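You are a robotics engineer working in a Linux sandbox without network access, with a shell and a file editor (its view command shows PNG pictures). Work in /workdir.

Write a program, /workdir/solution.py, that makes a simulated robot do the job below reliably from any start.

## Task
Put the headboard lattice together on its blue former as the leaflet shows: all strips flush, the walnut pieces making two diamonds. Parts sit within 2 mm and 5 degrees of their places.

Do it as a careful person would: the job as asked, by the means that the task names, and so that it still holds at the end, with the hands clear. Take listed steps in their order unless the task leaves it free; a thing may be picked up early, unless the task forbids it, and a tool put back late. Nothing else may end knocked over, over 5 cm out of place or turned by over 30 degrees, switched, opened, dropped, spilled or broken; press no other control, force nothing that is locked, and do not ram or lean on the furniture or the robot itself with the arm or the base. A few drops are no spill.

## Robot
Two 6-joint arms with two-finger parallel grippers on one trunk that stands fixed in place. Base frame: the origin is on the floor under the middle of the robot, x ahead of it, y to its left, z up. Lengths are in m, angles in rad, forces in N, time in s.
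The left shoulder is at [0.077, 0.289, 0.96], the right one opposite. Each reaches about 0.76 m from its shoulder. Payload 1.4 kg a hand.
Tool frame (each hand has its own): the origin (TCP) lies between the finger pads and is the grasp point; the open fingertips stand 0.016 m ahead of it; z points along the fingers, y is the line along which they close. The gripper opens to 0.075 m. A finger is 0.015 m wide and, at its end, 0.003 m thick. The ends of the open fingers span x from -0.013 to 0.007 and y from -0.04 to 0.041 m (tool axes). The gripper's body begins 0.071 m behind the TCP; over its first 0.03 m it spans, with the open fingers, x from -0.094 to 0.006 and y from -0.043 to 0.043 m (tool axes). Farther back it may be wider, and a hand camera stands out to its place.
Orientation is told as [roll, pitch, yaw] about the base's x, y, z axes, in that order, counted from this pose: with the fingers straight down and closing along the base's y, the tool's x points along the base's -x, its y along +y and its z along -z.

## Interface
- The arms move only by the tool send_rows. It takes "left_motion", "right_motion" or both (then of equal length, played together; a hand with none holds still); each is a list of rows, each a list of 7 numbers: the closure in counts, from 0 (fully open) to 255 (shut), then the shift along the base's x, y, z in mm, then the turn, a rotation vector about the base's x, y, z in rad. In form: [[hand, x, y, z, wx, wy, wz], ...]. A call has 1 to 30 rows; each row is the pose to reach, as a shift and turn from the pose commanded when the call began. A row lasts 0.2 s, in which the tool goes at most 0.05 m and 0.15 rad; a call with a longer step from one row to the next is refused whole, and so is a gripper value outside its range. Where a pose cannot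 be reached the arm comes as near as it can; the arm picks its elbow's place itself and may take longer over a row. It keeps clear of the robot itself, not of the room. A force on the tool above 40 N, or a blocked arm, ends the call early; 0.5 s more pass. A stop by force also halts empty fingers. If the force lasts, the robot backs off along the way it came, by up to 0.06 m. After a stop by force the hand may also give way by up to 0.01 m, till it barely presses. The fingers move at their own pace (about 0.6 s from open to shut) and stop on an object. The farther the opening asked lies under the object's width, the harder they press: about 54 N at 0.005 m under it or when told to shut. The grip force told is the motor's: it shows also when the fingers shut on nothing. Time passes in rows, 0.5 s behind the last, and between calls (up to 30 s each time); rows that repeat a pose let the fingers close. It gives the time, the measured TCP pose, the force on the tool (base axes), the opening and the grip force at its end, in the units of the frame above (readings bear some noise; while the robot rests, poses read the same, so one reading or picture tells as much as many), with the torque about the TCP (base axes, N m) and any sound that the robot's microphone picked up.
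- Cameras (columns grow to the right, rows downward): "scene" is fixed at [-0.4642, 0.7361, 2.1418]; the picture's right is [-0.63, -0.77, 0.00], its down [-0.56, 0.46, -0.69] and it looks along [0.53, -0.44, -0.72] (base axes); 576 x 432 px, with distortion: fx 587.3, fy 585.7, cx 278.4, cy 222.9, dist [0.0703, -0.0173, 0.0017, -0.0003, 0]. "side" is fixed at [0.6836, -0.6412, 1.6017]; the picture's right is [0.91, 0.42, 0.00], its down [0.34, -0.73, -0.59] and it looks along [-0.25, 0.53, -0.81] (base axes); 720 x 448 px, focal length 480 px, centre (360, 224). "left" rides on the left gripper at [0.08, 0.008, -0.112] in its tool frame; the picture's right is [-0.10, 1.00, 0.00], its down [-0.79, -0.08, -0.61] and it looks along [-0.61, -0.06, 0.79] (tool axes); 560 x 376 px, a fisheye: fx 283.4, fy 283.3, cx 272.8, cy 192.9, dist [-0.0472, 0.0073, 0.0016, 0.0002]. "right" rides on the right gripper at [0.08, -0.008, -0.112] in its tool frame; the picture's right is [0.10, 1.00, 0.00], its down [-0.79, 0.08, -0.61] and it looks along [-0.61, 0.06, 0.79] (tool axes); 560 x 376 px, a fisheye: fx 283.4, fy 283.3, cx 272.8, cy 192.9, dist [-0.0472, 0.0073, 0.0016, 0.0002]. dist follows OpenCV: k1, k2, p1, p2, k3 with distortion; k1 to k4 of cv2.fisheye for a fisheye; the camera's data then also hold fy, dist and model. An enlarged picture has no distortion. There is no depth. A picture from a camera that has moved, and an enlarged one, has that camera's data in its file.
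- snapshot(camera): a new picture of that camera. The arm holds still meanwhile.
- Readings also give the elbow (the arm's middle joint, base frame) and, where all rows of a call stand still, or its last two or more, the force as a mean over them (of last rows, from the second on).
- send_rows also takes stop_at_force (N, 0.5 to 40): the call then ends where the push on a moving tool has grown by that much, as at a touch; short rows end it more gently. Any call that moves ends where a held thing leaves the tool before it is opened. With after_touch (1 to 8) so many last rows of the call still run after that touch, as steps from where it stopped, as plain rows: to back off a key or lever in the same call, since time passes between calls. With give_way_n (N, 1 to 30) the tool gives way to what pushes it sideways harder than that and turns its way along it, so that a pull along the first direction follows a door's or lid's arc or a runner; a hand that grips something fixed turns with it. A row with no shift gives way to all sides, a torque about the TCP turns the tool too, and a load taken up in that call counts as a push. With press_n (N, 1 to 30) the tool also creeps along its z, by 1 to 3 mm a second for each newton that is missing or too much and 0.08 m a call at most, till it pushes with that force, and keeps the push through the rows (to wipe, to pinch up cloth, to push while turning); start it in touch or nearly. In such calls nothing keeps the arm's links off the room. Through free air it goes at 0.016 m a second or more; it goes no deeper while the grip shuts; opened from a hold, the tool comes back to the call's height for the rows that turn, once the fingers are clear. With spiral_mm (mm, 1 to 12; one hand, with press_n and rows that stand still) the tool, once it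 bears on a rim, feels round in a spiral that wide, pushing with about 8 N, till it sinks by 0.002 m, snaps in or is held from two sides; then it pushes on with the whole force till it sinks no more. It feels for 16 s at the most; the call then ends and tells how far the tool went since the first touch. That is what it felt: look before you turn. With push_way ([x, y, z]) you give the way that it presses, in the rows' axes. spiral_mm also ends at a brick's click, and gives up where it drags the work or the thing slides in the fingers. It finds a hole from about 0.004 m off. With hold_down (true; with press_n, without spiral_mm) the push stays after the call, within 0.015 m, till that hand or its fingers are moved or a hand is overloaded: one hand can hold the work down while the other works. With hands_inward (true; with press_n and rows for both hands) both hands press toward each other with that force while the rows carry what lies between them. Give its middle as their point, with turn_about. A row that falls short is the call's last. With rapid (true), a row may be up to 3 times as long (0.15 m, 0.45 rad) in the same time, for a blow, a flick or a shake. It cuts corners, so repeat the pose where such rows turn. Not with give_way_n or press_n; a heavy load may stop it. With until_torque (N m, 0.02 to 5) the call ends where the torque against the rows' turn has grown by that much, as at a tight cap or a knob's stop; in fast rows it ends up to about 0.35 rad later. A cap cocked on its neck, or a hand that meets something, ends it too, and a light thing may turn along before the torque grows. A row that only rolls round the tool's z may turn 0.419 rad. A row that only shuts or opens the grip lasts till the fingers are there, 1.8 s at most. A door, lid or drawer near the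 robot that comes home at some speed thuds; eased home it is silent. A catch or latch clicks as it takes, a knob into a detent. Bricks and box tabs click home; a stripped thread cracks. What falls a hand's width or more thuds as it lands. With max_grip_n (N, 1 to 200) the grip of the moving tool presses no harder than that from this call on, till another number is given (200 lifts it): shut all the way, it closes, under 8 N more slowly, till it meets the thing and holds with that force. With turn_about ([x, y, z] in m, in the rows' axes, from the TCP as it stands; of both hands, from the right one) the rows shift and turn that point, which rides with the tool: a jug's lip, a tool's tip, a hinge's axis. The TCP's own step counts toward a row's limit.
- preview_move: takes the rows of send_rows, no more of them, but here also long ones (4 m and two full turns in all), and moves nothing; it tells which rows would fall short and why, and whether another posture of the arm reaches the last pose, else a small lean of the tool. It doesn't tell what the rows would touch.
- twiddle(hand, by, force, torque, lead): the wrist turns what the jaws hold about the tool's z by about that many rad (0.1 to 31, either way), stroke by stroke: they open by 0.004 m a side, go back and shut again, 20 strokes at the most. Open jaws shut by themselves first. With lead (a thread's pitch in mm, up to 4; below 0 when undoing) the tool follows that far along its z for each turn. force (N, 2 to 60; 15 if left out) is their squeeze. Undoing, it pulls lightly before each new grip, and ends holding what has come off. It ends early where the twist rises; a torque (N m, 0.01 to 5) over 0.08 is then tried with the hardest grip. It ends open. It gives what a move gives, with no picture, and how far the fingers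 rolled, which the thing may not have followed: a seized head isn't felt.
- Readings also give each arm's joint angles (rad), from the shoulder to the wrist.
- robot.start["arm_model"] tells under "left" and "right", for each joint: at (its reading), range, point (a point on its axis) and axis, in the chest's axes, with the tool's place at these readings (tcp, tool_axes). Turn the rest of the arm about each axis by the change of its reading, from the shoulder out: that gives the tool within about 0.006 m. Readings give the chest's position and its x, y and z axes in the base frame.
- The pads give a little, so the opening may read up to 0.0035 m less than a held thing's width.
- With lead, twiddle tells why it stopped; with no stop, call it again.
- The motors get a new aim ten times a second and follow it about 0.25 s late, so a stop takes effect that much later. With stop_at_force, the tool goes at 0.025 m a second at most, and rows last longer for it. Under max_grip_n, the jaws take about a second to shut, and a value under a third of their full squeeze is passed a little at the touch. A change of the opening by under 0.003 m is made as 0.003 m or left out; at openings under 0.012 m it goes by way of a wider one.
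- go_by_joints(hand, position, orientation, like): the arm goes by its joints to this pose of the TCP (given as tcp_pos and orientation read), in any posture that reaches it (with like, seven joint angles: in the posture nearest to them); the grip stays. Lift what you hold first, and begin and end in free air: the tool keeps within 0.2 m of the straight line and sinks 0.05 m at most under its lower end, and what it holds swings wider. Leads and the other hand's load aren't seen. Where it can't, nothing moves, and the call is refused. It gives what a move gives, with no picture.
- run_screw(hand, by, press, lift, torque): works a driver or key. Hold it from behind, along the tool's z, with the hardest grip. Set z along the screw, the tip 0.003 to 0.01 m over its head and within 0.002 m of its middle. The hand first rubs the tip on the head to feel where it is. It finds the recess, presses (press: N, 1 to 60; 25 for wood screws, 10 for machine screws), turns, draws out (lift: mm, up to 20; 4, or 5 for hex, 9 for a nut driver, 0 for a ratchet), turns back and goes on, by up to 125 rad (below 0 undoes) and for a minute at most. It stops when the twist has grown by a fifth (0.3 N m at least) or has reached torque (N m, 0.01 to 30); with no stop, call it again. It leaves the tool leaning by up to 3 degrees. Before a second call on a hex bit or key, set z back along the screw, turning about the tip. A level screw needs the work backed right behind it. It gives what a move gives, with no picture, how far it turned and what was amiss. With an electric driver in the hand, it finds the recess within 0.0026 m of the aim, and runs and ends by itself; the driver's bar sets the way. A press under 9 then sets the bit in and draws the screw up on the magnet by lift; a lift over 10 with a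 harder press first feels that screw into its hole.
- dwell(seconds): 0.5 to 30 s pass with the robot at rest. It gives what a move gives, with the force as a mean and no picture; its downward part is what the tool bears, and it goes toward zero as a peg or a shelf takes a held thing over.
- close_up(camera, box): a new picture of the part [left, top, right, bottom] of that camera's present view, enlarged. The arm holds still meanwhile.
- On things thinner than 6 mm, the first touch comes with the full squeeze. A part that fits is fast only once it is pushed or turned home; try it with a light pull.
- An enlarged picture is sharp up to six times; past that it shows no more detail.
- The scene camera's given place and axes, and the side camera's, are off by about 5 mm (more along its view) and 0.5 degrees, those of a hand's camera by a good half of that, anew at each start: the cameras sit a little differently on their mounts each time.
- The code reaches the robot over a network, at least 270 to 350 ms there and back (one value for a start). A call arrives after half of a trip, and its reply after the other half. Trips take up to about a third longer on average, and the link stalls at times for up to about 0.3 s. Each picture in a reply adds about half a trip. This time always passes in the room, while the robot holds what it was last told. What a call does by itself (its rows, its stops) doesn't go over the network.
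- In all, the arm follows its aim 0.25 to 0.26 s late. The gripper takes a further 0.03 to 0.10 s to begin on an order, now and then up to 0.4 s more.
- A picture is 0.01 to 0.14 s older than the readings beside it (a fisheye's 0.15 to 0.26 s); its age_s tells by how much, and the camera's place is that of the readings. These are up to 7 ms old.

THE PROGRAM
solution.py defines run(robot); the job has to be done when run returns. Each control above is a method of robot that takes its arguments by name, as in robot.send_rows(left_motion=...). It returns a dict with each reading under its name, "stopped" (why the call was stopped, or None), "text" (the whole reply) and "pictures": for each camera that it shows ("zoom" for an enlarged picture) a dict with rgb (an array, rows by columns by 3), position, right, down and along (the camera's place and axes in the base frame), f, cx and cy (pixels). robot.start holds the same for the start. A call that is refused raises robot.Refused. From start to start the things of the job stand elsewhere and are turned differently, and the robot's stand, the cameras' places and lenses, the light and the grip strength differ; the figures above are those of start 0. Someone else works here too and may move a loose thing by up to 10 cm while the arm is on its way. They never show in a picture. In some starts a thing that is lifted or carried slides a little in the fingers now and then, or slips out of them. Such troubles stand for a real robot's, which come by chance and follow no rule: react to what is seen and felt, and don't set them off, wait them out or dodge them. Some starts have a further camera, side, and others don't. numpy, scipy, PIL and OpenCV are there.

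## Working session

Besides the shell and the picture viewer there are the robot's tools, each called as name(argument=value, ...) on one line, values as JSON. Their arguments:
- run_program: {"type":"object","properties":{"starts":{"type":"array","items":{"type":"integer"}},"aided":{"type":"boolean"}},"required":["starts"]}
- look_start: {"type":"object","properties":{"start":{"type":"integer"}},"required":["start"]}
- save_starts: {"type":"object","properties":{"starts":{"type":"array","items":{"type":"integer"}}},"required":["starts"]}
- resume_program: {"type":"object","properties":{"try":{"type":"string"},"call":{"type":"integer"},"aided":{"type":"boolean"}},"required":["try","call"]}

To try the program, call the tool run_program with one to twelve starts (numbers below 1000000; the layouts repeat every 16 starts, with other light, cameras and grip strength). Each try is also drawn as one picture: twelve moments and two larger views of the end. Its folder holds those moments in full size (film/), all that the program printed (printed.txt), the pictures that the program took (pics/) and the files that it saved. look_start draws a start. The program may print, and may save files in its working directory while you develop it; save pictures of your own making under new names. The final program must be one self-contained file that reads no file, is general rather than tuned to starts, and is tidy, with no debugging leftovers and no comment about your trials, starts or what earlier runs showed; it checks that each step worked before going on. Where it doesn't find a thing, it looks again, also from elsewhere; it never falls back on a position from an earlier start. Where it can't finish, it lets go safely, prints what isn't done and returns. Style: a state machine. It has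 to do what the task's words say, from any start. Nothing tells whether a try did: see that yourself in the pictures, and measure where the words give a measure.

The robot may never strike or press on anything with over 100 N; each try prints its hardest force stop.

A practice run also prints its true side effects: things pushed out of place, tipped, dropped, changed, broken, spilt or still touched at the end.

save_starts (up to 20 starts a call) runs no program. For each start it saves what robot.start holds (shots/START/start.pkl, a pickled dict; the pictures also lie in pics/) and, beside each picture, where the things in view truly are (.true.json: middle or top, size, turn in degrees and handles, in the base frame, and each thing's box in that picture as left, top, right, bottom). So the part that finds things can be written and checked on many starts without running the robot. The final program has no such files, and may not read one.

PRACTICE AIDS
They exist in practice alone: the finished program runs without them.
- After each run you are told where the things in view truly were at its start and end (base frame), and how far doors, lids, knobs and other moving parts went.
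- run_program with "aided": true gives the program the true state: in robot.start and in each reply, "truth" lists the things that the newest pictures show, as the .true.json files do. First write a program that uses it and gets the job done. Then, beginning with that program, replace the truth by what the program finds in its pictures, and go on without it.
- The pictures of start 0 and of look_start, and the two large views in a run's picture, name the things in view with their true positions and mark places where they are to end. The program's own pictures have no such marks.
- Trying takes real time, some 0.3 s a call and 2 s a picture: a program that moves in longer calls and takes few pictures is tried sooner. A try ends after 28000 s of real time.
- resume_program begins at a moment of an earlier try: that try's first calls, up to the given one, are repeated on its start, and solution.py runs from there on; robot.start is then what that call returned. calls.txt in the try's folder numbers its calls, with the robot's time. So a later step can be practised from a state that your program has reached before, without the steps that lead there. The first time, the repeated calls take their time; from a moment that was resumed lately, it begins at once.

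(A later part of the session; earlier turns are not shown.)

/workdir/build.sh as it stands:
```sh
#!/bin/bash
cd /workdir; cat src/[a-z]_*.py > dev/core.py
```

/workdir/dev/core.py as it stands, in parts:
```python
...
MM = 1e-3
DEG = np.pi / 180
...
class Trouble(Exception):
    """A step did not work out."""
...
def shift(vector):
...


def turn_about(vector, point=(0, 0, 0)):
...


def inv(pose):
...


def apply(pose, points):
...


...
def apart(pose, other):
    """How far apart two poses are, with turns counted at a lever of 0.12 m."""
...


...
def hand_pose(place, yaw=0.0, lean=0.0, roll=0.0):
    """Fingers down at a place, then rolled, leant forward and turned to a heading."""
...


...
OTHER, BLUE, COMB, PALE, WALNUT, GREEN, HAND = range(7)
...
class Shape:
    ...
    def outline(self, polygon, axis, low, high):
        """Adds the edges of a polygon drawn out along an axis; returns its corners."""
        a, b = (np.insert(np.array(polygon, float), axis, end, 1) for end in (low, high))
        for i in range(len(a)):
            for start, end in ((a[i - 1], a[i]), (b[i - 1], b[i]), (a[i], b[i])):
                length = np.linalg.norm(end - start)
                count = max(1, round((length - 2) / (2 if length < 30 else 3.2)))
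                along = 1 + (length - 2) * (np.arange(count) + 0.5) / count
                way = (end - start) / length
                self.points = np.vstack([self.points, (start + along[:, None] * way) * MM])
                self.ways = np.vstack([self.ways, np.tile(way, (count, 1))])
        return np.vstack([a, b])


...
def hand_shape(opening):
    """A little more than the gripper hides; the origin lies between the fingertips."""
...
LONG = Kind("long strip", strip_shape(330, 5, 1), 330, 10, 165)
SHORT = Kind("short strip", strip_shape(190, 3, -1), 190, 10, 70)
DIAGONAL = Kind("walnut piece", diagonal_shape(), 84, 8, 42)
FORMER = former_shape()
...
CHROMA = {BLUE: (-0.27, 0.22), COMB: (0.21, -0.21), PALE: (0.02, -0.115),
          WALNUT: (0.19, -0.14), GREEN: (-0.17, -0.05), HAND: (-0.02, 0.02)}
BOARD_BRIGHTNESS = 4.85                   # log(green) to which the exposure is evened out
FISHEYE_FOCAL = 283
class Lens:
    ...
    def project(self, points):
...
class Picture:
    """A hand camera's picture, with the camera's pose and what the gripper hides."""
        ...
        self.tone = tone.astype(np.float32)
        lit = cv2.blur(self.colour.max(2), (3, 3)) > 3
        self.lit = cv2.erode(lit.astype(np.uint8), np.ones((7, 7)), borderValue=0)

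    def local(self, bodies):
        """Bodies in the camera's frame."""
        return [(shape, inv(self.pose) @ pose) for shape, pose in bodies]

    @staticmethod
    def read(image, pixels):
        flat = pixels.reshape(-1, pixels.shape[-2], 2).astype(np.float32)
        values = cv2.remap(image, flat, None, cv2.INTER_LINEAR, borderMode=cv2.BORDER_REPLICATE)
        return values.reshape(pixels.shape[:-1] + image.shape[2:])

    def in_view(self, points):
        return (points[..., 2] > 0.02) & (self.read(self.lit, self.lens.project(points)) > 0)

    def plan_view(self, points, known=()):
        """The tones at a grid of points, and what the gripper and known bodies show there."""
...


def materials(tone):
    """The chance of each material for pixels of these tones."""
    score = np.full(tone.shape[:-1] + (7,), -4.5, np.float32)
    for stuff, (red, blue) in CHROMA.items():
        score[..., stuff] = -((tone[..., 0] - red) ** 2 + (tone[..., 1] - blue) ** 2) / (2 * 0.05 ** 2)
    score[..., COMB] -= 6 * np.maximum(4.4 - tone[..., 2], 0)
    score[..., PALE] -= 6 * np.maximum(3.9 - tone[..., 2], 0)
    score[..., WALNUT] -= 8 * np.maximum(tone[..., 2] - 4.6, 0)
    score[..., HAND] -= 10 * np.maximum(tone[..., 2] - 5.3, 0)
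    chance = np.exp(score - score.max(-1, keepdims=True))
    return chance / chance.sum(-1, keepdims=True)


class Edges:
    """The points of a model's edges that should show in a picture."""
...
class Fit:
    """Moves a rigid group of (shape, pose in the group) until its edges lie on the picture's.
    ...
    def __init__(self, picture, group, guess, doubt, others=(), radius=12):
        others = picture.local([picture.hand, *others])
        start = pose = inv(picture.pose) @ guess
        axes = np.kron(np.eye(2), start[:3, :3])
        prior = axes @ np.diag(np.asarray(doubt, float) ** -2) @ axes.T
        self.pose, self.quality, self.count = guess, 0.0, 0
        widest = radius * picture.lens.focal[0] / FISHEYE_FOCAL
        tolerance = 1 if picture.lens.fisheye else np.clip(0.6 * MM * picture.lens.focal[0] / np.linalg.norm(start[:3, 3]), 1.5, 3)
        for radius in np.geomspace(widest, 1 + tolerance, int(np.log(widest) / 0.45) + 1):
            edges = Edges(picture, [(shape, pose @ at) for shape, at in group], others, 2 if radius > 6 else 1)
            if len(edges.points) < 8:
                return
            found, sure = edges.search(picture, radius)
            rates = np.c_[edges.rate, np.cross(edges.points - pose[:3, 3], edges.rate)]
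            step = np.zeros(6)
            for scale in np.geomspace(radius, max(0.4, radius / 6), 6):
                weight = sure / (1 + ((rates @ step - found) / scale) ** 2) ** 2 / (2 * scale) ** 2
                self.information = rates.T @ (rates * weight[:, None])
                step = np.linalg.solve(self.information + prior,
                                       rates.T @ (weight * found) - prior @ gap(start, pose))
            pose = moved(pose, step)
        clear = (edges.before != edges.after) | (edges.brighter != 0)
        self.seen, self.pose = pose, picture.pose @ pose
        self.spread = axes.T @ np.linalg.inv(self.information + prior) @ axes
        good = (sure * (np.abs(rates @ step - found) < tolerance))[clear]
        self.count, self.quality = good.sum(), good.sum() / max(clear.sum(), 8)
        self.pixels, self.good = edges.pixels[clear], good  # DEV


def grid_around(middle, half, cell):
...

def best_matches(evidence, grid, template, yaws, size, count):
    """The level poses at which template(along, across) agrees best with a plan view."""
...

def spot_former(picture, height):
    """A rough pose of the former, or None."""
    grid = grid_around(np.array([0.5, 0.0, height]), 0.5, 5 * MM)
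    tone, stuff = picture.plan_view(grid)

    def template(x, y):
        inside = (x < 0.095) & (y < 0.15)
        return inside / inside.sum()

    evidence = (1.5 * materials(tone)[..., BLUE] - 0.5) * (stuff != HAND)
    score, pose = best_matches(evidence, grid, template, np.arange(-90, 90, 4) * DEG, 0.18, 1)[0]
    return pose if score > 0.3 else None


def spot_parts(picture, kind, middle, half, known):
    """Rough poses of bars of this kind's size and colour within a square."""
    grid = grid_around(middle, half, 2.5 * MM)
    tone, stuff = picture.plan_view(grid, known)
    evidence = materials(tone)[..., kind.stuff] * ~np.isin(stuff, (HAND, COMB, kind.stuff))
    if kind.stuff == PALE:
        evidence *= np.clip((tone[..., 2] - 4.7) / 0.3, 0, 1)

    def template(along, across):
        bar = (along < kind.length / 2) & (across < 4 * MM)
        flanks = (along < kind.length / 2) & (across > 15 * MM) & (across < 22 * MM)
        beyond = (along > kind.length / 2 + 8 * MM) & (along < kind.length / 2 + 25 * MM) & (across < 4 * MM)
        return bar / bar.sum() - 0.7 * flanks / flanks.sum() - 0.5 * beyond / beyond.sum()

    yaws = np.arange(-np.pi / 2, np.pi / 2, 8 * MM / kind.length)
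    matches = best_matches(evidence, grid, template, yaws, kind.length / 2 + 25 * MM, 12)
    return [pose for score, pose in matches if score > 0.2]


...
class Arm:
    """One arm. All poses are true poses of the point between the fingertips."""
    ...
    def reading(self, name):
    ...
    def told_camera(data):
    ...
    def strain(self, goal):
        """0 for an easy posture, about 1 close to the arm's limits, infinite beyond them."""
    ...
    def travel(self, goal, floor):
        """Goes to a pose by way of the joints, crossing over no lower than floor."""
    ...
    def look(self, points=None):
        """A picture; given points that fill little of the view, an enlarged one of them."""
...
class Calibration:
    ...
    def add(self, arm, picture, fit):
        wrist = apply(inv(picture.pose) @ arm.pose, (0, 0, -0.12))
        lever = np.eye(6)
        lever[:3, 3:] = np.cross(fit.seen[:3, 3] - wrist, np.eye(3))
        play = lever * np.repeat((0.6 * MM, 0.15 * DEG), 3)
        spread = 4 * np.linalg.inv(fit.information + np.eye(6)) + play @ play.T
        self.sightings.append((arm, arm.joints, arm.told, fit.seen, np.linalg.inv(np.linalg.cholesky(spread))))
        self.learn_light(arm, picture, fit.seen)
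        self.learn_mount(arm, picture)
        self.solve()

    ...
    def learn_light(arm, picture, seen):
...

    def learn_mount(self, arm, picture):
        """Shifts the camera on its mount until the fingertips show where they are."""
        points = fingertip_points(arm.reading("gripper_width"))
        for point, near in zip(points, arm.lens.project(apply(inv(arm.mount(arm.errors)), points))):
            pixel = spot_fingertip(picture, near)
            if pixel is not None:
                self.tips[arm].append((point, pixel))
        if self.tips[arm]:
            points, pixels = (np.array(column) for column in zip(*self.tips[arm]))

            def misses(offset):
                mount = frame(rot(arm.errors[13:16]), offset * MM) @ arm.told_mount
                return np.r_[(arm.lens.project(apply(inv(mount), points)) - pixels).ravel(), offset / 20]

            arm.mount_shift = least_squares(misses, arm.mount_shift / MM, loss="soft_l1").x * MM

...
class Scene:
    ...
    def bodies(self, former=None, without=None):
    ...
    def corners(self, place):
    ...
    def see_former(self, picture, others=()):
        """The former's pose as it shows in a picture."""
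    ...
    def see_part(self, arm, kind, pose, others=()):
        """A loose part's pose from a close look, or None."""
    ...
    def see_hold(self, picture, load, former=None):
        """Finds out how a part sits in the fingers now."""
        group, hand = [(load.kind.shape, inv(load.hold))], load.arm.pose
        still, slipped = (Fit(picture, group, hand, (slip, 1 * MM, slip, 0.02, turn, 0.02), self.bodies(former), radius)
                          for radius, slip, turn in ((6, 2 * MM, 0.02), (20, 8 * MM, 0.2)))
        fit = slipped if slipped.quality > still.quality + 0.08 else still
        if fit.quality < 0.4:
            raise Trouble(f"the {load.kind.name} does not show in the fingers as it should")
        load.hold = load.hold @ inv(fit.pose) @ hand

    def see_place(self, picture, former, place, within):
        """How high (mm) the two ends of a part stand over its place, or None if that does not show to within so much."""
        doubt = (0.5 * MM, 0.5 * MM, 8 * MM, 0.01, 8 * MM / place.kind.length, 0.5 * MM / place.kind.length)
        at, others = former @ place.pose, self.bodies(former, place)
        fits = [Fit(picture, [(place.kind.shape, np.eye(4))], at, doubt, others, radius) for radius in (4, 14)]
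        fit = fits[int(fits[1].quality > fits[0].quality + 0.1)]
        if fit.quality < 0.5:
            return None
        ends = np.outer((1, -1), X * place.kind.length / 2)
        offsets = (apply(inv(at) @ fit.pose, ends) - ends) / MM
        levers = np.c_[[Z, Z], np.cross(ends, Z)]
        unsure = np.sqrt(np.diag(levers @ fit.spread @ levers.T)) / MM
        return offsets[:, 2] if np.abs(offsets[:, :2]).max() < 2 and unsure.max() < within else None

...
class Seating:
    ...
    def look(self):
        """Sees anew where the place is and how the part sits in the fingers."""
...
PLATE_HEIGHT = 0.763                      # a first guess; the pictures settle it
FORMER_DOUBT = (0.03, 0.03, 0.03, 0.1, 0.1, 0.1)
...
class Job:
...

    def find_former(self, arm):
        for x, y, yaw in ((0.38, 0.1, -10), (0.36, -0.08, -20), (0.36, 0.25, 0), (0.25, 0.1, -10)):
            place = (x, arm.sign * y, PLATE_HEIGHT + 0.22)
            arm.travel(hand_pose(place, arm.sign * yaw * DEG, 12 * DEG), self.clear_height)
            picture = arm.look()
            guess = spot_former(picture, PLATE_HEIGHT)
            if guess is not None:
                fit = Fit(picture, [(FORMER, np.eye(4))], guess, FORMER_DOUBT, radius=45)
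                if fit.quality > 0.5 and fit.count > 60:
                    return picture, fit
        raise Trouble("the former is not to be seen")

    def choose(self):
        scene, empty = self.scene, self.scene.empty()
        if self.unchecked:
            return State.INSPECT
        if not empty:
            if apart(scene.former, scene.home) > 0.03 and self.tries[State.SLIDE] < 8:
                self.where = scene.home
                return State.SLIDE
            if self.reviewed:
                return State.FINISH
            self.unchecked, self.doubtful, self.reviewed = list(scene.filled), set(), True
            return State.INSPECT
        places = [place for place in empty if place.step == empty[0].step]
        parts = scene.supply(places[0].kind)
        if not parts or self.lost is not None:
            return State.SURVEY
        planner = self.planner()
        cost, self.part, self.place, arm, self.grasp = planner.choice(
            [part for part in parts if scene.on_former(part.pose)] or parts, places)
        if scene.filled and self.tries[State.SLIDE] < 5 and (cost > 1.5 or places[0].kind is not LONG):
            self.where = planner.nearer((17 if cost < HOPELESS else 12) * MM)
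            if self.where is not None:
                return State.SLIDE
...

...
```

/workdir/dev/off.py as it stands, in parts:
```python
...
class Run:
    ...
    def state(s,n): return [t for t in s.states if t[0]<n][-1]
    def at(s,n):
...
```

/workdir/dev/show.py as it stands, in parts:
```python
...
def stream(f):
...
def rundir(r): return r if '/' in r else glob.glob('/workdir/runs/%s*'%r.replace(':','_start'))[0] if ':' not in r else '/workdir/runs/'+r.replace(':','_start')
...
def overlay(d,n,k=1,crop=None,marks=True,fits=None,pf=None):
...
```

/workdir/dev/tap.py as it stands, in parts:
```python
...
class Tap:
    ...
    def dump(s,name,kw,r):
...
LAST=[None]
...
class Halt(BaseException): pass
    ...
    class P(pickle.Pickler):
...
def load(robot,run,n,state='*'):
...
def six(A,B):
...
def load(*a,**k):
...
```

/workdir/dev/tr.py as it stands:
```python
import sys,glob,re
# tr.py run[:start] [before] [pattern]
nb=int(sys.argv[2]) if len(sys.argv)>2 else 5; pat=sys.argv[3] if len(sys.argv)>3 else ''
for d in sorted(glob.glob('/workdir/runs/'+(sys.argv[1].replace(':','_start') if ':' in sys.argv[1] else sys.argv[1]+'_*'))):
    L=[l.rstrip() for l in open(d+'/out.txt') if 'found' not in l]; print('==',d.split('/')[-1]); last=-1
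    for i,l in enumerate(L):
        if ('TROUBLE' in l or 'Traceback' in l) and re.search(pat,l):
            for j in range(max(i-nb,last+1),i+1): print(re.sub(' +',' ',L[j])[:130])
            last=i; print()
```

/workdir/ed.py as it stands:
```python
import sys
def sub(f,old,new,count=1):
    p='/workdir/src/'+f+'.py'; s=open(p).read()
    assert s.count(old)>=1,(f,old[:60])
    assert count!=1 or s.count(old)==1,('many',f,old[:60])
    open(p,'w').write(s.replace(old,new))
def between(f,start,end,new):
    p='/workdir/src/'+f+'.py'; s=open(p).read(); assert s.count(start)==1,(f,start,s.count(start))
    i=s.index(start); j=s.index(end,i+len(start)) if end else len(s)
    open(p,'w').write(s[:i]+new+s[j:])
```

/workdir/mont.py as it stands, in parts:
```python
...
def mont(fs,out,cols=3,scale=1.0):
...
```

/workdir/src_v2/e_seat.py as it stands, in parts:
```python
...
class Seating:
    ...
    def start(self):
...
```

View /workdir/v/a.png

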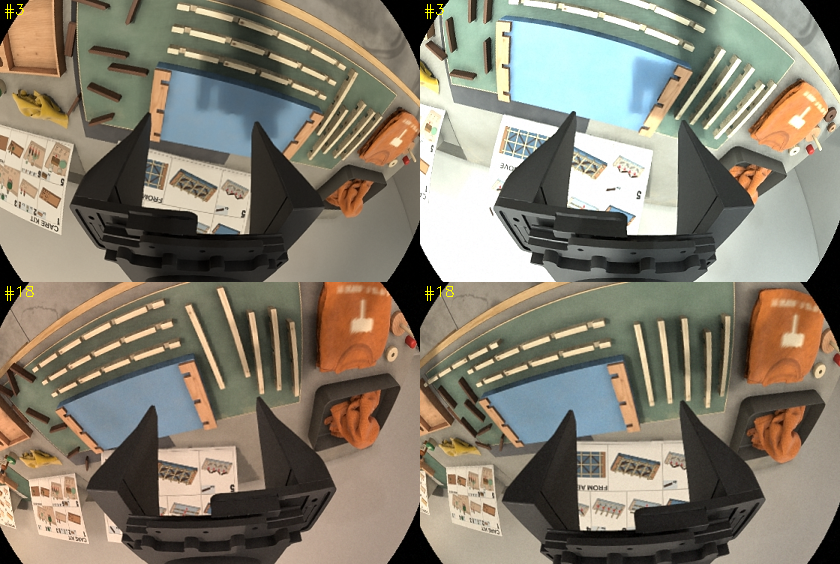

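```bash
cd /workdir && python - <<'E'
from ed import *
between('c_vision','def spot_former(','def spot_parts','''def spot_former(picture, height):
    """A rough pose of the former, or None; its plate is much bluer than the rest, in whatever light."""
    grid = grid_around(np.array([0.5, 0.0, height]), 0.5, 5 * MM)
    tone, stuff = picture.plan_view(grid)
    blueness, visible = tone[..., 1] - tone[..., 0], stuff != HAND
    blueness -= np.median(blueness[visible & (grid[..., 0] > 0.25)])

    def template(x, y):
        inside = (x < 0.095) & (y < 0.15)
        return inside / inside.sum()

    evidence = np.clip((blueness - 0.2) / 0.08, -0.5, 1) * visible
    score, pose = best_matches(evidence, grid, template, np.arange(-90, 90, 4) * DEG, 0.18, 1)[0]
    return pose if score > 0.3 else None


def colour_cast(picture, former):
    """How much the plate's colour in a picture differs from the expected one."""
    points = apply(inv(picture.pose) @ former, grid_around(np.zeros(3), 0.08, 0.008))
    tones, colours = (picture.read(image, picture.lens.project(points)) for image in (picture.tone, picture.colour))
    blueness = np.where(picture.in_view(points), tones[..., 1] - tones[..., 0], -1)
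    plate = tones[(blueness > np.percentile(blueness, 80) - 0.15) & (colours.max(-1) < 250)]
    return np.median(plate[:, :2], 0) - CHROMA[BLUE] if len(plate) > 30 else np.zeros(2)


''')
between('e_cal','    @staticmethod\n    def learn_light','    def learn_mount','')
sub('e_cal','self.learn_light(arm, picture, fit.seen)','arm.cast_of_light = arm.cast_of_light + 0.5 * colour_cast(picture, fit.pose)')
between('i_job','    def find_former(','    def choose','''    def find_former(self, arm):
        for x, y, yaw in ((0.38, 0.1, -10), (0.34, 0.03, -35), (0.36, 0.25, 0), (0.3, 0.15, -15)):
            place = (x, arm.sign * y, PLATE_HEIGHT + 0.22)
            arm.travel(hand_pose(place, arm.sign * yaw * DEG, 12 * DEG), self.clear_height)
            picture = arm.look()
            guess = spot_former(picture, PLATE_HEIGHT)
            if guess is not None:
                arm.cast_of_light = arm.cast_of_light + colour_cast(picture, guess)
                picture = arm.look()
                fit = Fit(picture, [(FORMER, np.eye(4))], guess, FORMER_DOUBT, radius=45)
                if fit.quality > 0.5 and fit.count > 60:
                    return picture, fit
        raise Trouble("the former is not to be seen")

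''')
E
./build.sh; cat > t29.py <<'E'
import sys; sys.path.insert(0,'/workdir/dev')
from off import *
from mont import mont
import types
np.set_printoptions(precision=2)
ims=[]
def test(name,arm,data,hand):
    mk=lambda c:Picture(data['rgb'],arm.lens,arm.told_camera(data),hand,c)
    pic=mk(np.zeros(2)); g=spot_former(pic,.763)
    if g is None: return name+' none'
    c=colour_cast(pic,g); pic=mk(c); f=Fit(pic,[(FORMER,np.eye(4))],g,FORMER_DOUBT,radius=45)
    green=np.log(pic.colour[...,1]+8); b=green[np.abs(pic.tone[..., :2] - CHROMA[GREEN]).max(2) < 0.07]
    ims.append((name,data['rgb']))
    return '%s q%.2f c%s b%.2f'%(name,f.quality,c,np.percentile(b,75))
out=[]
for k in sorted(int(f.split('/')[-2]) for f in glob.glob('/workdir/shots/*/start.pkl')):
    s=pickle.load(open('/workdir/shots/%d/start.pkl'%k,'rb')); arm=Arm(None,dict(s),'left')
    out.append(test(str(k),arm,s['pictures']['left'],(hand_shape(.075),arm.pose)))
for r,n in (('033:24',3),('033:21',3),('033:25',18),('033:29',18)):
    job,arm,pic=Run(r).at(n); P=pic.pose
    out.append(test(r,arm,dict(rgb=pic.rgb,position=P[:3,3],right=P[:3,0],down=P[:3,1],along=P[:3,2]),pic.hand))
for i in range(0,len(out),4): print(' | '.join(out[i:i+4]))
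for x, y, yaw in ((0.38, 0.1, -10), (0.34, 0.03, -35), (0.36, 0.25, 0), (0.3, 0.15, -15)): print([round(a.strain(hand_pose((x,a.sign*y,.983),a.sign*yaw*DEG,12*DEG)),2) for a in job.arms],end='')
E
python t29.py
```

```text
0 q0.21 c[ 0.05 -0.04] b4.72 | 1 q0.73 c[ 0.04 -0.07] b4.83 | 2 q0.81 c[ 0.04 -0.07] b5.00 | 3 q0.21 c[0.01 0.04] b4.73
4 q0.71 c[ 0.04 -0.06] b4.61 | 5 q0.80 c[ 0.03 -0.07] b4.93 | 6 q0.80 c[ 0.04 -0.02] b4.99 | 7 q0.67 c[ 0.04 -0.03] b4.69
8 q0.81 c[ 0.01 -0.03] b5.01 | 9 q0.82 c[ 0.05 -0.05] b4.72 | 10 q0.79 c[ 0.07 -0.05] b4.94 | 11 q0.71 c[ 0.07 -0.08] b4.97
12 q0.85 c[ 0.05 -0.03] b4.77 | 13 q0.78 c[ 0.   -0.03] b5.04 | 14 q0.68 c[ 0.04 -0.  ] b4.90 | 15 q0.83 c[ 0.06 -0.08] b4.69
16 q0.77 c[ 0.04 -0.07] b4.80 | 20 q0.77 c[ 0.03 -0.02] b4.95 | 22 q0.84 c[ 0.04 -0.05] b4.77 | 23 q0.74 c[ 0.05 -0.07] b4.84
26 q0.81 c[ 0.05 -0.08] b4.96 | 27 q0.71 c[ 0.07 -0.07] b4.82 | 30 q0.67 c[ 0.04 -0.06] b4.91 | 31 q0.85 c[ 0.02 -0.04] b4.85
100 q0.67 c[ 0.02 -0.03] b4.85 | 101 q0.73 c[ 0.05 -0.08] b5.00 | 102 q0.82 c[ 0.07 -0.07] b4.73 | 103 q0.70 c[-0.01 -0.01] b4.82
1000 q0.73 c[ 0.03 -0.04] b4.76 | 1001 q0.82 c[ 0.05 -0.06] b4.57 | 1002 q0.75 c[ 0.05 -0.07] b5.02 | 1003 q0.65 c[ 0.05 -0.02] b5.11
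50000 q0.73 c[ 0.09 -0.07] b4.92 | 50001 q0.26 c[ 0.06 -0.04] b4.75 | 50002 q0.76 c[ 0.12 -0.1 ] b4.83 | 50003 q0.23 c[ 0.08 -0.05] b4.75
033:24 q0.86 c[ 0.08 -0.11] b4.91 | 033:21 q0.45 c[0. 0.] b5.57 | 033:25 q0.83 c[ 0.15 -0.14] b4.82 | 033:29 q0.80 c[ 0.08 -0.12] b4.93
[np.float64(0.14), np.float64(0.14)][np.float64(0.16), np.float64(0.16)][np.float64(0.01), np.float64(0.01)][np.float64(0.01), np.float64(0.01)]
```

```bash
cd /workdir && python - <<'E'
import sys; sys.path.insert(0,'dev')
from show import *
from mont import mont
d=rundir('033:21'); print([(f['n'],round(f['q'],2)) for f in stream(d+'/fits.pkl') if f['n']<40 and f['name']=='former'])
mont([overlay(rundir(r),n,1.5,(130,40,410,300)) for r,n in (('033:21',355),('033:21',357),('033:21',359),('033:19',392),('033:19',393),('033:19',394))],'v/a.png',3,1.0)
E
python dev/tr.py 033:21 7 "route|pick" | cut -c1-120| head -32; python dev/tr.py 033:19 7 "seat" | cut -c1-120
```

```text
[(5, np.float64(0.73)), (7, np.float64(0.45)), (9, np.float64(0.59)), (11, np.float64(0.62)), (13, np.float64(0.86)), (15, np.float64(0.64)), (17, np.float64(0.47)), (20, np.float64(0.73)), (22, np.float64(0.83)), (24, np.float64(0.88)), (26, np.float64(0.87)), (28, np.float64(0.88)), (30, np.float64(0.87)), (32, np.float64(0.74))]
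== 033_start21
#341 CHECK right t832
#343 place walnut piece at x -35, y 105 [0. 0.5] q 0.63 0.63
#343 CHOOSE 0.7s walnut piece [355 -474 748 y73 up1.0] along 0 dir [-0.2 0. -1. ]
#343 PICK right t834
#346 part q 0.61 5.8 0.3 -4.7 | 0.1 -0.4 -0.6
#349 part q 0.59 -4.1 -0.8 -1.5 | -0.9 -1.0 0.1
#353 took w 7.1 0.5 -0.0 -3.2 | -0.0 0.2 -0.0
#355 TROUBLE in route : the walnut piece does not show in the fingers as it should

#355 RECOVER right t857
#357 TROUBLE in route : the walnut piece does not show in the fingers as it should

#357 RECOVER right t860
#359 TROUBLE in route : the walnut piece does not show in the fingers as it should

#410 INSPECT right t988
#412 place walnut piece at x 35, y -35 [-1.1 0.3] q 0.96 0.97
#412 CHOOSE 3.0s walnut piece [515 -538 744 y64 up1.0] along -9 dir [-0.3 0. -0.9]
#412 PICK right t994
#415 part q 0.68 -2.5 -3.0 3.4 | 1.9 -0.7 -0.0
#418 part q 0.69 -0.7 0.3 -0.1 | 0.6 0.1 -0.4
#420 REACH row 1 (row 1: the arm can't take that pose from this posture; short by 0.004 m and 0.0 rad)
#420 TROUBLE in pick : the right arm was stopped: out of reach

== 033_start19
#381 place walnut piece at x -35, y 105 [-1. 0.2] q 0.67 0.61
#381 CHOOSE 1.3s walnut piece [388 -301 748 y1 up1.0] along -9 dir [-0.2 0. -1. ]
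#381 PICK right t961
#383 part q 0.92 0.3 0.7 -2.6 | 0.1 -0.9 -0.2
#385 part q 0.88 1.1 0.1 -0.8 | -0.3 0.3 0.1
#387 took w 7.2 0.8 0.0 -0.4 | 0.0 -0.1 0.0
#389 SEAT right t977 walnut piece at x -35, y 35
#392 TROUBLE in seat : the walnut piece does not show in the fingers as it should
```

View /workdir/v/a.png

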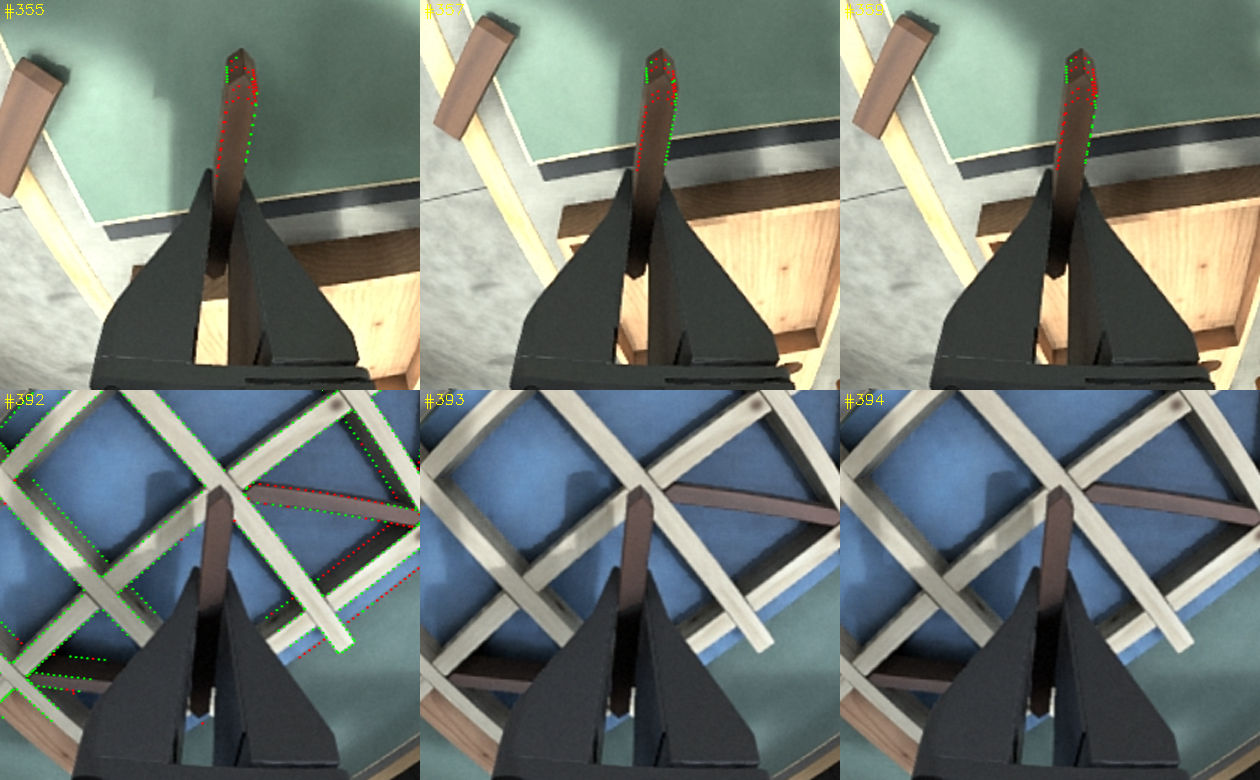

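```bash
cd /workdir && cat > t30.py <<'E'
import sys; sys.path.insert(0,'/workdir/dev')
from off import *
np.set_printoptions(precision=2)
from mont import mont
ims=[]
for r,n in (('033:19',389),('033:19',392),('033:21',355)):
    R=Run(r); job,arm,pic=R.at(n); load=job.load
    print(r,n,'hold',six(job.grasp.hold,load.hold),'mount',arm.mount_shift*1000,np.degrees(arm.errors[13:16]),'cast',arm.cast_of_light,'w',arm.reading('gripper_width'))
    try: job.scene.see_hold(pic,load)
    except Trouble as e: print(e)
    print([(round(f.quality,2),round(f.count),six(arm.pose,f.pose)) for f in tap.LAST[-2:]])
    im=pic.rgb[...,::-1].copy(); im=cv2.resize(im,None,fx=3,fy=3,interpolation=cv2.INTER_CUBIC)
    for f,c in zip(tap.LAST[-2:],((0,255,0),(255,0,255))):
        if hasattr(f,'pixels'):
            for uv in f.pixels: cv2.circle(im,(int(uv[0]*3+1),int(uv[1]*3+1)),1,c,-1)
    ims.append(im[180:720,640:1000])
mont(ims,'/workdir/v/a.png',3,1.0)
E
python t30.py
```

```text
033:19 389 hold 0.8 0.0 -0.4 | 0.0 -0.1 0.0 mount [0.08 1.91 3.75] [0.05 0.12 0.38] cast [-0.03  0.04] w 0.0072
[(np.float64(0.67), 10, '0.1 0.1 -0.2 | 0.0 -0.2 0.0'), (0.0, 0, '0.0 0.0 0.0 | 0.0 0.0 0.0')]
033:19 392 hold 0.7 -0.1 -0.2 | -0.0 0.0 -0.0 mount [0.08 1.91 3.75] [0.05 0.12 0.38] cast [-0.03  0.04] w 0.007
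the walnut piece does not show in the fingers as it should
[(0.0, 0, '0.0 0.0 0.0 | 0.0 0.0 0.0'), (0.0, 0, '0.0 0.0 0.0 | 0.0 0.0 0.0')]
033:21 355 hold 0.5 -0.0 -3.2 | -0.0 0.2 -0.0 mount [-2.26 -2.19  1.66] [ 0.11 -0.14  0.01] cast [-0.01 -0.06] w 0.0071
the walnut piece does not show in the fingers as it should
[(np.float64(0.36), 12, '0.5 1.0 -0.1 | -0.1 0.0 0.6'), (np.float64(0.34), 12, '4.9 0.6 -5.2 | 0.3 -1.4 0.1')]
```

View /workdir/v/a.png

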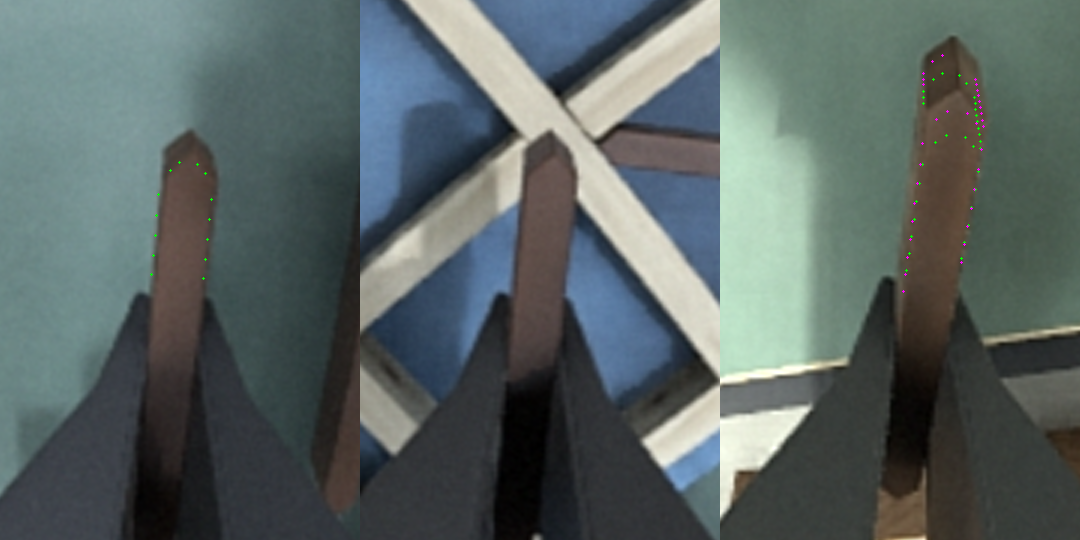

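```bash
cd /workdir && cat > t31.py <<'E'
import sys; sys.path.insert(0,'/workdir/dev')
from off import *
D=collections.defaultdict(list)
for r in ['033:17','033:18','033:19','033:21','033:28','027:4','027:6','027:13','027:2','027:9','025:10']:
    R=Run(r); F=stream(R.d+'/fits.pkl'); best={}
    for f in F:
        if f['n'] in R.pf and R.state(f['n'])[2] in('pick','check','inspect','seat','survey') and f['q']>0.7 and (f['q']>best.get((f['n'],f['name']),dict(q=0))['q']): best[f['n'],f['name']]=f
    keys=[k for k in best if k[1]=='diag' or k[0]%3==0]
    for n in sorted({k[0] for k in keys}):
        try: job,arm,pic=R.at(n)
        except Exception as e: continue
        for name,shape in (('diag',DIAGONAL.shape),('former',FORMER),('long',LONG.shape),('short',SHORT.shape)):
            if (n,name) not in keys or (name!='former' and R.state(n)[2] in('seat','survey')): continue
            P=best[n,name]['pose']; rng=np.random.default_rng(n); lo,hi=shape.corners.min(0),shape.corners.max(0)
            pts=rng.uniform(lo,hi,(300,3))
            if name=='former': pts[:,2]=0; pts[:150,1]=np.sign(pts[:150,1])*rng.uniform(.165,.18,150); bodies=job.scene.bodies(P)+([job.load.body] if job.load else [])
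            else: bodies=job.scene.bodies()+[(shape,P)]
            W=apply(P,pts)[None]; tone,stuff=pic.plan_view(W,bodies); ok=np.ones(stuff.shape,bool)
            for d in np.r_[np.eye(3),-np.eye(3)]*.002: ok&=pic.plan_view(W+d,bodies)[1]==stuff
            for s in (BLUE,COMB,PALE,WALNUT):
                t=tone[ok&(stuff==s)][:25]; D[s]+=[(*v,R.start) for v in t]
pickle.dump({k:np.array(v) for k,v in D.items()},open('/workdir/tones.pkl','wb'))
E
python t31.py; cat > t32.py <<'E'
import sys; sys.path.insert(0,'/workdir/dev')
from core import *
import pickle
np.set_printoptions(precision=2,suppress=True)
D=pickle.load(open('/workdir/tones.pkl','rb')); im=np.full((500,1000,3),255,np.uint8); col={BLUE:(255,0,0),COMB:(0,160,255),PALE:(0,200,0),WALNUT:(0,0,160)}
for s,T in D.items():
    ch=materials(T[:,:3].astype(np.float32)); ch[:,WALNUT]+=ch[:,COMB]*(s==WALNUT)
    print(s,len(T),'own',ch[:,s].mean().round(2),ch.mean(0),'by start',{int(k):round(float(ch[T[:,3]==k,s].mean()),2) for k in np.unique(T[:,3])})
    for t in T[::max(1,len(T)//2500)]:
        cv2.circle(im,(int(250+t[0]*550),int(250-t[1]*550)),1,col[s],-1); cv2.circle(im,(int(500+(t[2]-2.5)*150),int(250-t[0]*550)),1,col[s],-1)
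for s,c in CHROMA.items(): cv2.circle(im,(int(250+c[0]*550),int(250-c[1]*550)),27,(0,0,0),1)
for g in (3,4,5): cv2.putText(im,str(g),(int(500+(g-2.5)*150),490),0,.5,(0,0,0))
cv2.imwrite('/workdir/v/a.png',im)
E
python t32.py
```

```text
1 2635 own 0.97 [0.02 0.97 0.   0.   0.   0.   0.  ] by start {2: 0.98, 4: 0.98, 6: 0.97, 9: 0.99, 10: 0.99, 13: 0.98, 17: 0.99, 18: 0.97, 19: 0.97, 21: 0.95, 28: 0.93}
2 2580 own 0.85 [0.02 0.   0.85 0.06 0.07 0.   0.  ] by start {2: 0.85, 4: 0.91, 6: 0.85, 9: 0.89, 10: 0.74, 13: 0.89, 17: 0.88, 18: 0.9, 19: 0.92, 21: 0.49, 28: 0.69}
3 8201 own 0.9 [0.01 0.   0.01 0.9  0.02 0.   0.06] by start {2: 0.91, 4: 0.92, 6: 0.87, 9: 0.87, 10: 0.64, 13: 0.92, 17: 0.89, 18: 0.88, 19: 0.91, 21: 0.92, 28: 0.84}
4 6084 own 0.86 [0.04 0.   0.12 0.02 0.86 0.   0.08] by start {2: 0.95, 4: 0.95, 6: 0.83, 10: 0.69, 13: 0.89, 17: 0.95, 18: 0.85, 19: 0.8, 21: 0.88}
```

View /workdir/v/a.png

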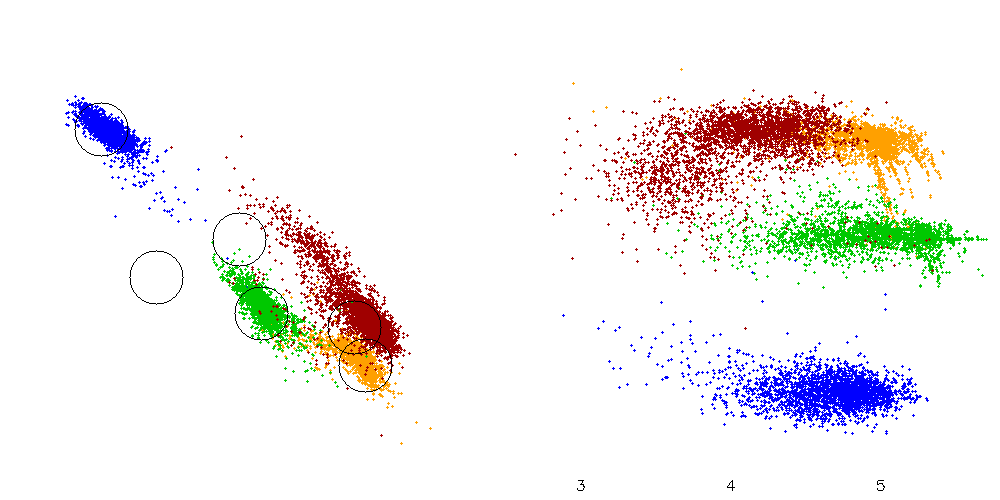

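```bash
cd /workdir && cat > t33.py <<'E'
import sys; sys.path.insert(0,'/workdir/dev')
from off import *
for r in sys.argv[1:]:
    R=Run(r); F=stream(R.d+'/fits.pkl'); Q=collections.defaultdict(list)
    for n in R.pf:
        st=R.state(n)[2]; fs=[f for f in F if f['n']==n and f['name']=='diag']
        if st not in('pick','route','check') or (not fs and st!='route'): continue
        job,arm,pic=R.at(n); arm.look=lambda *a:pic; del tap.LAST[:]
        if st=='pick': job.scene.see_part(arm,DIAGONAL,fs[0]['pose'])
        elif st=='check': job.scene.see_place(pic,job.scene.see_former(pic),job.unchecked[0],2); del tap.LAST[:-2]
        elif job.load.kind is DIAGONAL:
            h=job.load.hold
            try: job.scene.see_hold(pic,job.load)
            except Trouble: pass
            Q['dx'].append((inv(h)@job.load.hold)[0,3]*10); Q['dz'].append((inv(h)@job.load.hold)[2,3]*10)
        if tap.LAST: Q[st].append(max(f.quality for f in tap.LAST))
    print(r,*['%s %d/%d'%(k,np.mean(v)*100,np.min(v)*100) for k,v in Q.items() if k[0]!='d'],'dx',np.array(Q['dx'])*100,'dz',np.array(Q['dz'])*100)
E
python t33.py 033:19 033:21 027:6 | cut -c1-220
python - <<'E'
from ed import *
sub('c_vision','WALNUT: (0.19, -0.14)','WALNUT: (0.22, -0.15)')
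sub('c_vision','''BOARD_BRIGHTNESS =''','''SHEEN = np.array([-0.13, 0.17])            # how far the walnut's chroma can fade where it is dark
BOARD_BRIGHTNESS =''')
between('c_vision','    score = np.full(tone.shape','    score[..., COMB] -=','''    chroma, score = tone[..., :2], np.full(tone.shape[:-1] + (7,), -4.5, np.float32)
    faded = np.clip((chroma - CHROMA[WALNUT]) @ SHEEN / (SHEEN @ SHEEN), 0, np.clip((4.7 - tone[..., 2]) / 0.8, 0, 1))
    for stuff, centre in {**CHROMA, WALNUT: CHROMA[WALNUT] + faded[..., None] * SHEEN}.items():
        score[..., stuff] = -((chroma - centre) ** 2).sum(-1) / (2 * 0.05 ** 2)
''')
sub('b_shapes','count = max(1, round((length - 2) / (2 if length < 30 else 3.2)))','count = max(1, round((length - 2) / (1.3 if length < 7 else 2 if length < 30 else 3.2)))')
sub('c_vision','''            edges = Edges(picture, [(shape, pose @ at) for shape, at in group], others, 2 if radius > 6 else 1)''','''            every = 2 if radius > 6 and group[0][0] is not DIAGONAL.shape else 1
            edges = Edges(picture, [(shape, pose @ at) for shape, at in group], others, every)''')
between('f_scene','        group, hand = [(load.kind','    def see_place','''        group, hand, known = [(load.kind.shape, inv(load.hold))], load.arm.pose, self.bodies(former)
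        fit = Fit(picture, group, hand, (2 * MM, 1 * MM, 2 * MM, 0.02, 0.02, 0.02), known, 6)
        for slips in (itertools.product((-4, 0, 4), (-3, 3), (0,)), itertools.product((-8, 0, 8), (0,), (-20, -8, 0, 8, 20))):
            if fit.quality < 0.75:
                guesses = [hand @ shift((x * MM, 0, z * MM)) @ turn_about(Y * turn * DEG) for x, z, turn in slips]
                slipped = max((Fit(picture, group, guess, (4 * MM, 1 * MM, 3 * MM, 0.02, 0.04, 0.02), known, 10)
                               for guess in guesses), key=lambda other: other.quality - 10 * apart(other.pose, hand))
                fit = slipped if slipped.quality - 10 * apart(slipped.pose, hand) > fit.quality + 0.06 else fit
        if fit.quality > 0.4:
            load.hold = load.hold @ inv(fit.pose) @ hand

''')
E
./build.sh; python t33.py 033:19 033:21 027:6 | cut -c1-220; python t30.py
```

```text
033:19 pick 77/57 route 64/0 check 77/49 dx [ 0.7 -0.4  0.4  0.5 -0.1  0.   0.  -1.9 -0.6  0.2 -0.4 -0.3  2.6] dz [1.3 0.6 2.6 0.5 0.2 0.  0.  2.6 1.  0.7 0.6 1.8 1.9]
033:21 pick 68/58 route 54/35 check 67/60 dx [ 0.  -2.  -3.5 -2.   0.   0.   0.   0.4  1.6] dz [0.1 3.9 3.3 2.7 0.  0.  0.  0.6 3.5]
027:6 pick 72/47 route 84/81 check 68/58 dx [-0.6 -1.3 -0.7  0.2 -2.8] dz [0.4 0.4 0.7 0.9 5.2]
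033:19 pick 80/65 route 77/67 check 78/43 dx [ 0.7 -0.6  1.2  0.5 -0.1  0.5  0.5 -0.2 -0.8  0.2 -0.9  0.3  2.5] dz [1.4 0.8 1.  0.6 0.4 0.1 0.1 0.2 1.3 0.6 1.3 3.  1.3]
033:21 pick 70/59 route 62/51 check 75/67 dx [-0.  -1.4 -1.  -2.3 -6.6 -6.9 -6.9  0.4  1.3] dz [0.2 3.9 3.9 4.2 1.5 3.5 3.6 0.7 0.2]
027:6 pick 77/55 route 81/78 check 75/68 dx [-0.6 -1.3 -0.8  0.1 -0.9] dz [0.3 0.5 1.1 1.  1.3]
033:19 389 hold 0.8 0.0 -0.4 | 0.0 -0.1 0.0 mount [0.08 1.91 3.75] [0.05 0.12 0.38] cast [-0.03  0.04] w 0.0072
[(np.float64(0.42), 11, '8.0 0.0 0.1 | -0.0 8.0 0.3'), (np.float64(0.4), 17, '8.0 0.0 -0.0 | -0.1 20.1 0.1')]
033:19 392 hold 0.7 -0.1 -0.2 | -0.0 0.0 -0.0 mount [0.08 1.91 3.75] [0.05 0.12 0.38] cast [-0.03  0.04] w 0.007
[(np.float64(0.5), 11, '8.2 0.0 -0.3 | -0.0 8.1 0.1'), (np.float64(0.45), 19, '8.2 0.0 -0.0 | -0.1 20.2 0.1')]
033:21 355 hold 0.5 -0.0 -3.2 | -0.0 0.2 -0.0 mount [-2.26 -2.19  1.66] [ 0.11 -0.14  0.01] cast [-0.01 -0.06] w 0.0071
[(np.float64(0.42), 18, '7.7 0.7 -0.8 | 0.3 7.9 0.3'), (np.float64(0.36), 14, '10.3 0.1 -0.5 | 0.1 19.8 -0.0')]
```

```bash
cd /workdir && python dev/tr.py 033:17 5 | cut -c1-110 | grep -v -E "^$|RECOVER|SURVEY|PICK" | head -24; python t26.py 033:17 459 465 | cut -c1-120;  python t26.py 033:21 415 420 | cut -c1-120; python dev/show.py 033:17 3 0.6 1.5 - 461 475 495 | cut -c1-100
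```

```text
== 033_start17
#456 place walnut piece at x 35, y -35 [-0.1 0.4] q 0.98 0.99
#457 CHOOSE 7.6s walnut piece [501 -366 737 y-1 up0.0] along -26 dir [ 0.3 1. -0. ]
#459 part q 0.70 -2.2 2.5 0.9 | -0.4 1.6 -1.6
#461 part q 0.83 5.5 2.0 0.4 | -0.4 -0.0 3.1
#465 TROUBLE in pick : the fingers do not get down beside the walnut piece
#470 CHOOSE 3.1s walnut piece [500 -365 741 y-3 up-0.0] along -9 dir [ 0.6 0.8 -0. ]
#472 part q 0.76 0.6 8.2 -1.0 | -0.6 0.5 1.0
#475 part q 0.80 12.2 2.8 2.3 | 0.7 -1.3 3.3
#479 TROUBLE in pick : the fingers do not get down beside the walnut piece
#484 CHOOSE 3.2s walnut piece [499 -365 740 y-3 up-0.0] along 9 dir [ 0.1 1. -0. ]
#486 part q 0.73 1.6 2.5 -1.5 | -0.2 -0.2 -0.1
#488 part q 0.88 0.0 1.9 -0.2 | 0.3 0.1 1.8
#492 TROUBLE in pick : the fingers do not get down beside the walnut piece
#495 CHOOSE 3.6s walnut piece [500 -357 748 y2 up1.0] along 26 dir [ 0.6 0. -0.8]
#497 part q 0.36 -10.2 5.1 -0.4 | 0.1 0.3 -1.2 REJECTED
#497 TROUBLE in pick : the walnut piece is not where it was
#503 CHOOSE 3.1s walnut piece [500 -369 741 y-2 up-0.0] along 26 dir [ 0.1 1. -0. ]
#505 part q 0.72 2.1 8.0 3.9 | -0.5 0.7 0.9
#508 part q 0.81 0.3 1.6 0.2 | 0.5 -0.2 -1.9
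#512 TROUBLE in pick : the fingers do not get down beside the walnut piece
#518 CHOOSE 1.3s walnut piece [499 -368 738 y-1 up0.0] along -26 dir [ 0.1 1. -0. ]
#520 part q 0.75 0.8 3.6 3.9 | 0.2 1.2 -1.3
#522 part q 0.81 1.1 2.5 -0.3 | -0.7 0.2 -1.5
opening 0.03
460 5 miss [ -5.7 -20.6   0.1] [ 1.1  0.  -3.2] w 30.0 f [ 1.5 -0.2 -0.3] [-0.2  0.8  1.6  0.6  1.5 -0.2]
462 6 miss [-2.  -5.9  1.1] [ 0.1 -0.2 -0.1] w 30.0 f [-2.6 -2.8 -0.3] [-0.1  0.8  1.5  0.6  1.6 -0.2]
463 2 miss [-1.8 -5.9  1.5] [-0.1 -0.2  0.1] w 27.0 f [-2.9 -3.3  0.2] [-0.1  0.8  1.5  0.6  1.6 -0.2]
464 3 miss [-2.  -5.6  0.1] [0.  0.  0.3] w 27.0 f [-3.8 -6.1  1.6] [-0.2  0.8  1.5  0.6  1.6 -0.2]
465 2 miss [-1.9 -5.4  0.3] [-0.1 -0.   0.3] w 27.0 f [-5.5 -9.7  1. ] [-0.1  0.8  1.5  0.6  1.6 -0.2]
opening 0.024
416 5 miss [-0.7 -2.  22. ] [-1.5  0.5  0.4] w 23.5 f [ 0.  -0.1  0.6] [-0.5  1.4  0.3  1.5  1.8  1.6]
417 2 miss [-1.   3.3 12.7] [-0.2 -0.1  0. ] w 23.5 f [0.8 3.9 0.9] [-0.5  1.4  0.4  1.4  1.8  1.6]
419 4 miss [-1.4  2.   1.1] [-0.4  0.   0. ] w 23.5 f [ 0.3  0.6 -0.5] [-0.5  1.4  0.4  1.4  1.8  1.6]
420 2 miss [-1.3  2.   1.1] [-0.4  0.   0. ] w 23.5 f [-0.   0.8 -0.6] [-0.5  1.4  0.4  1.4  1.8  1.6]
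```

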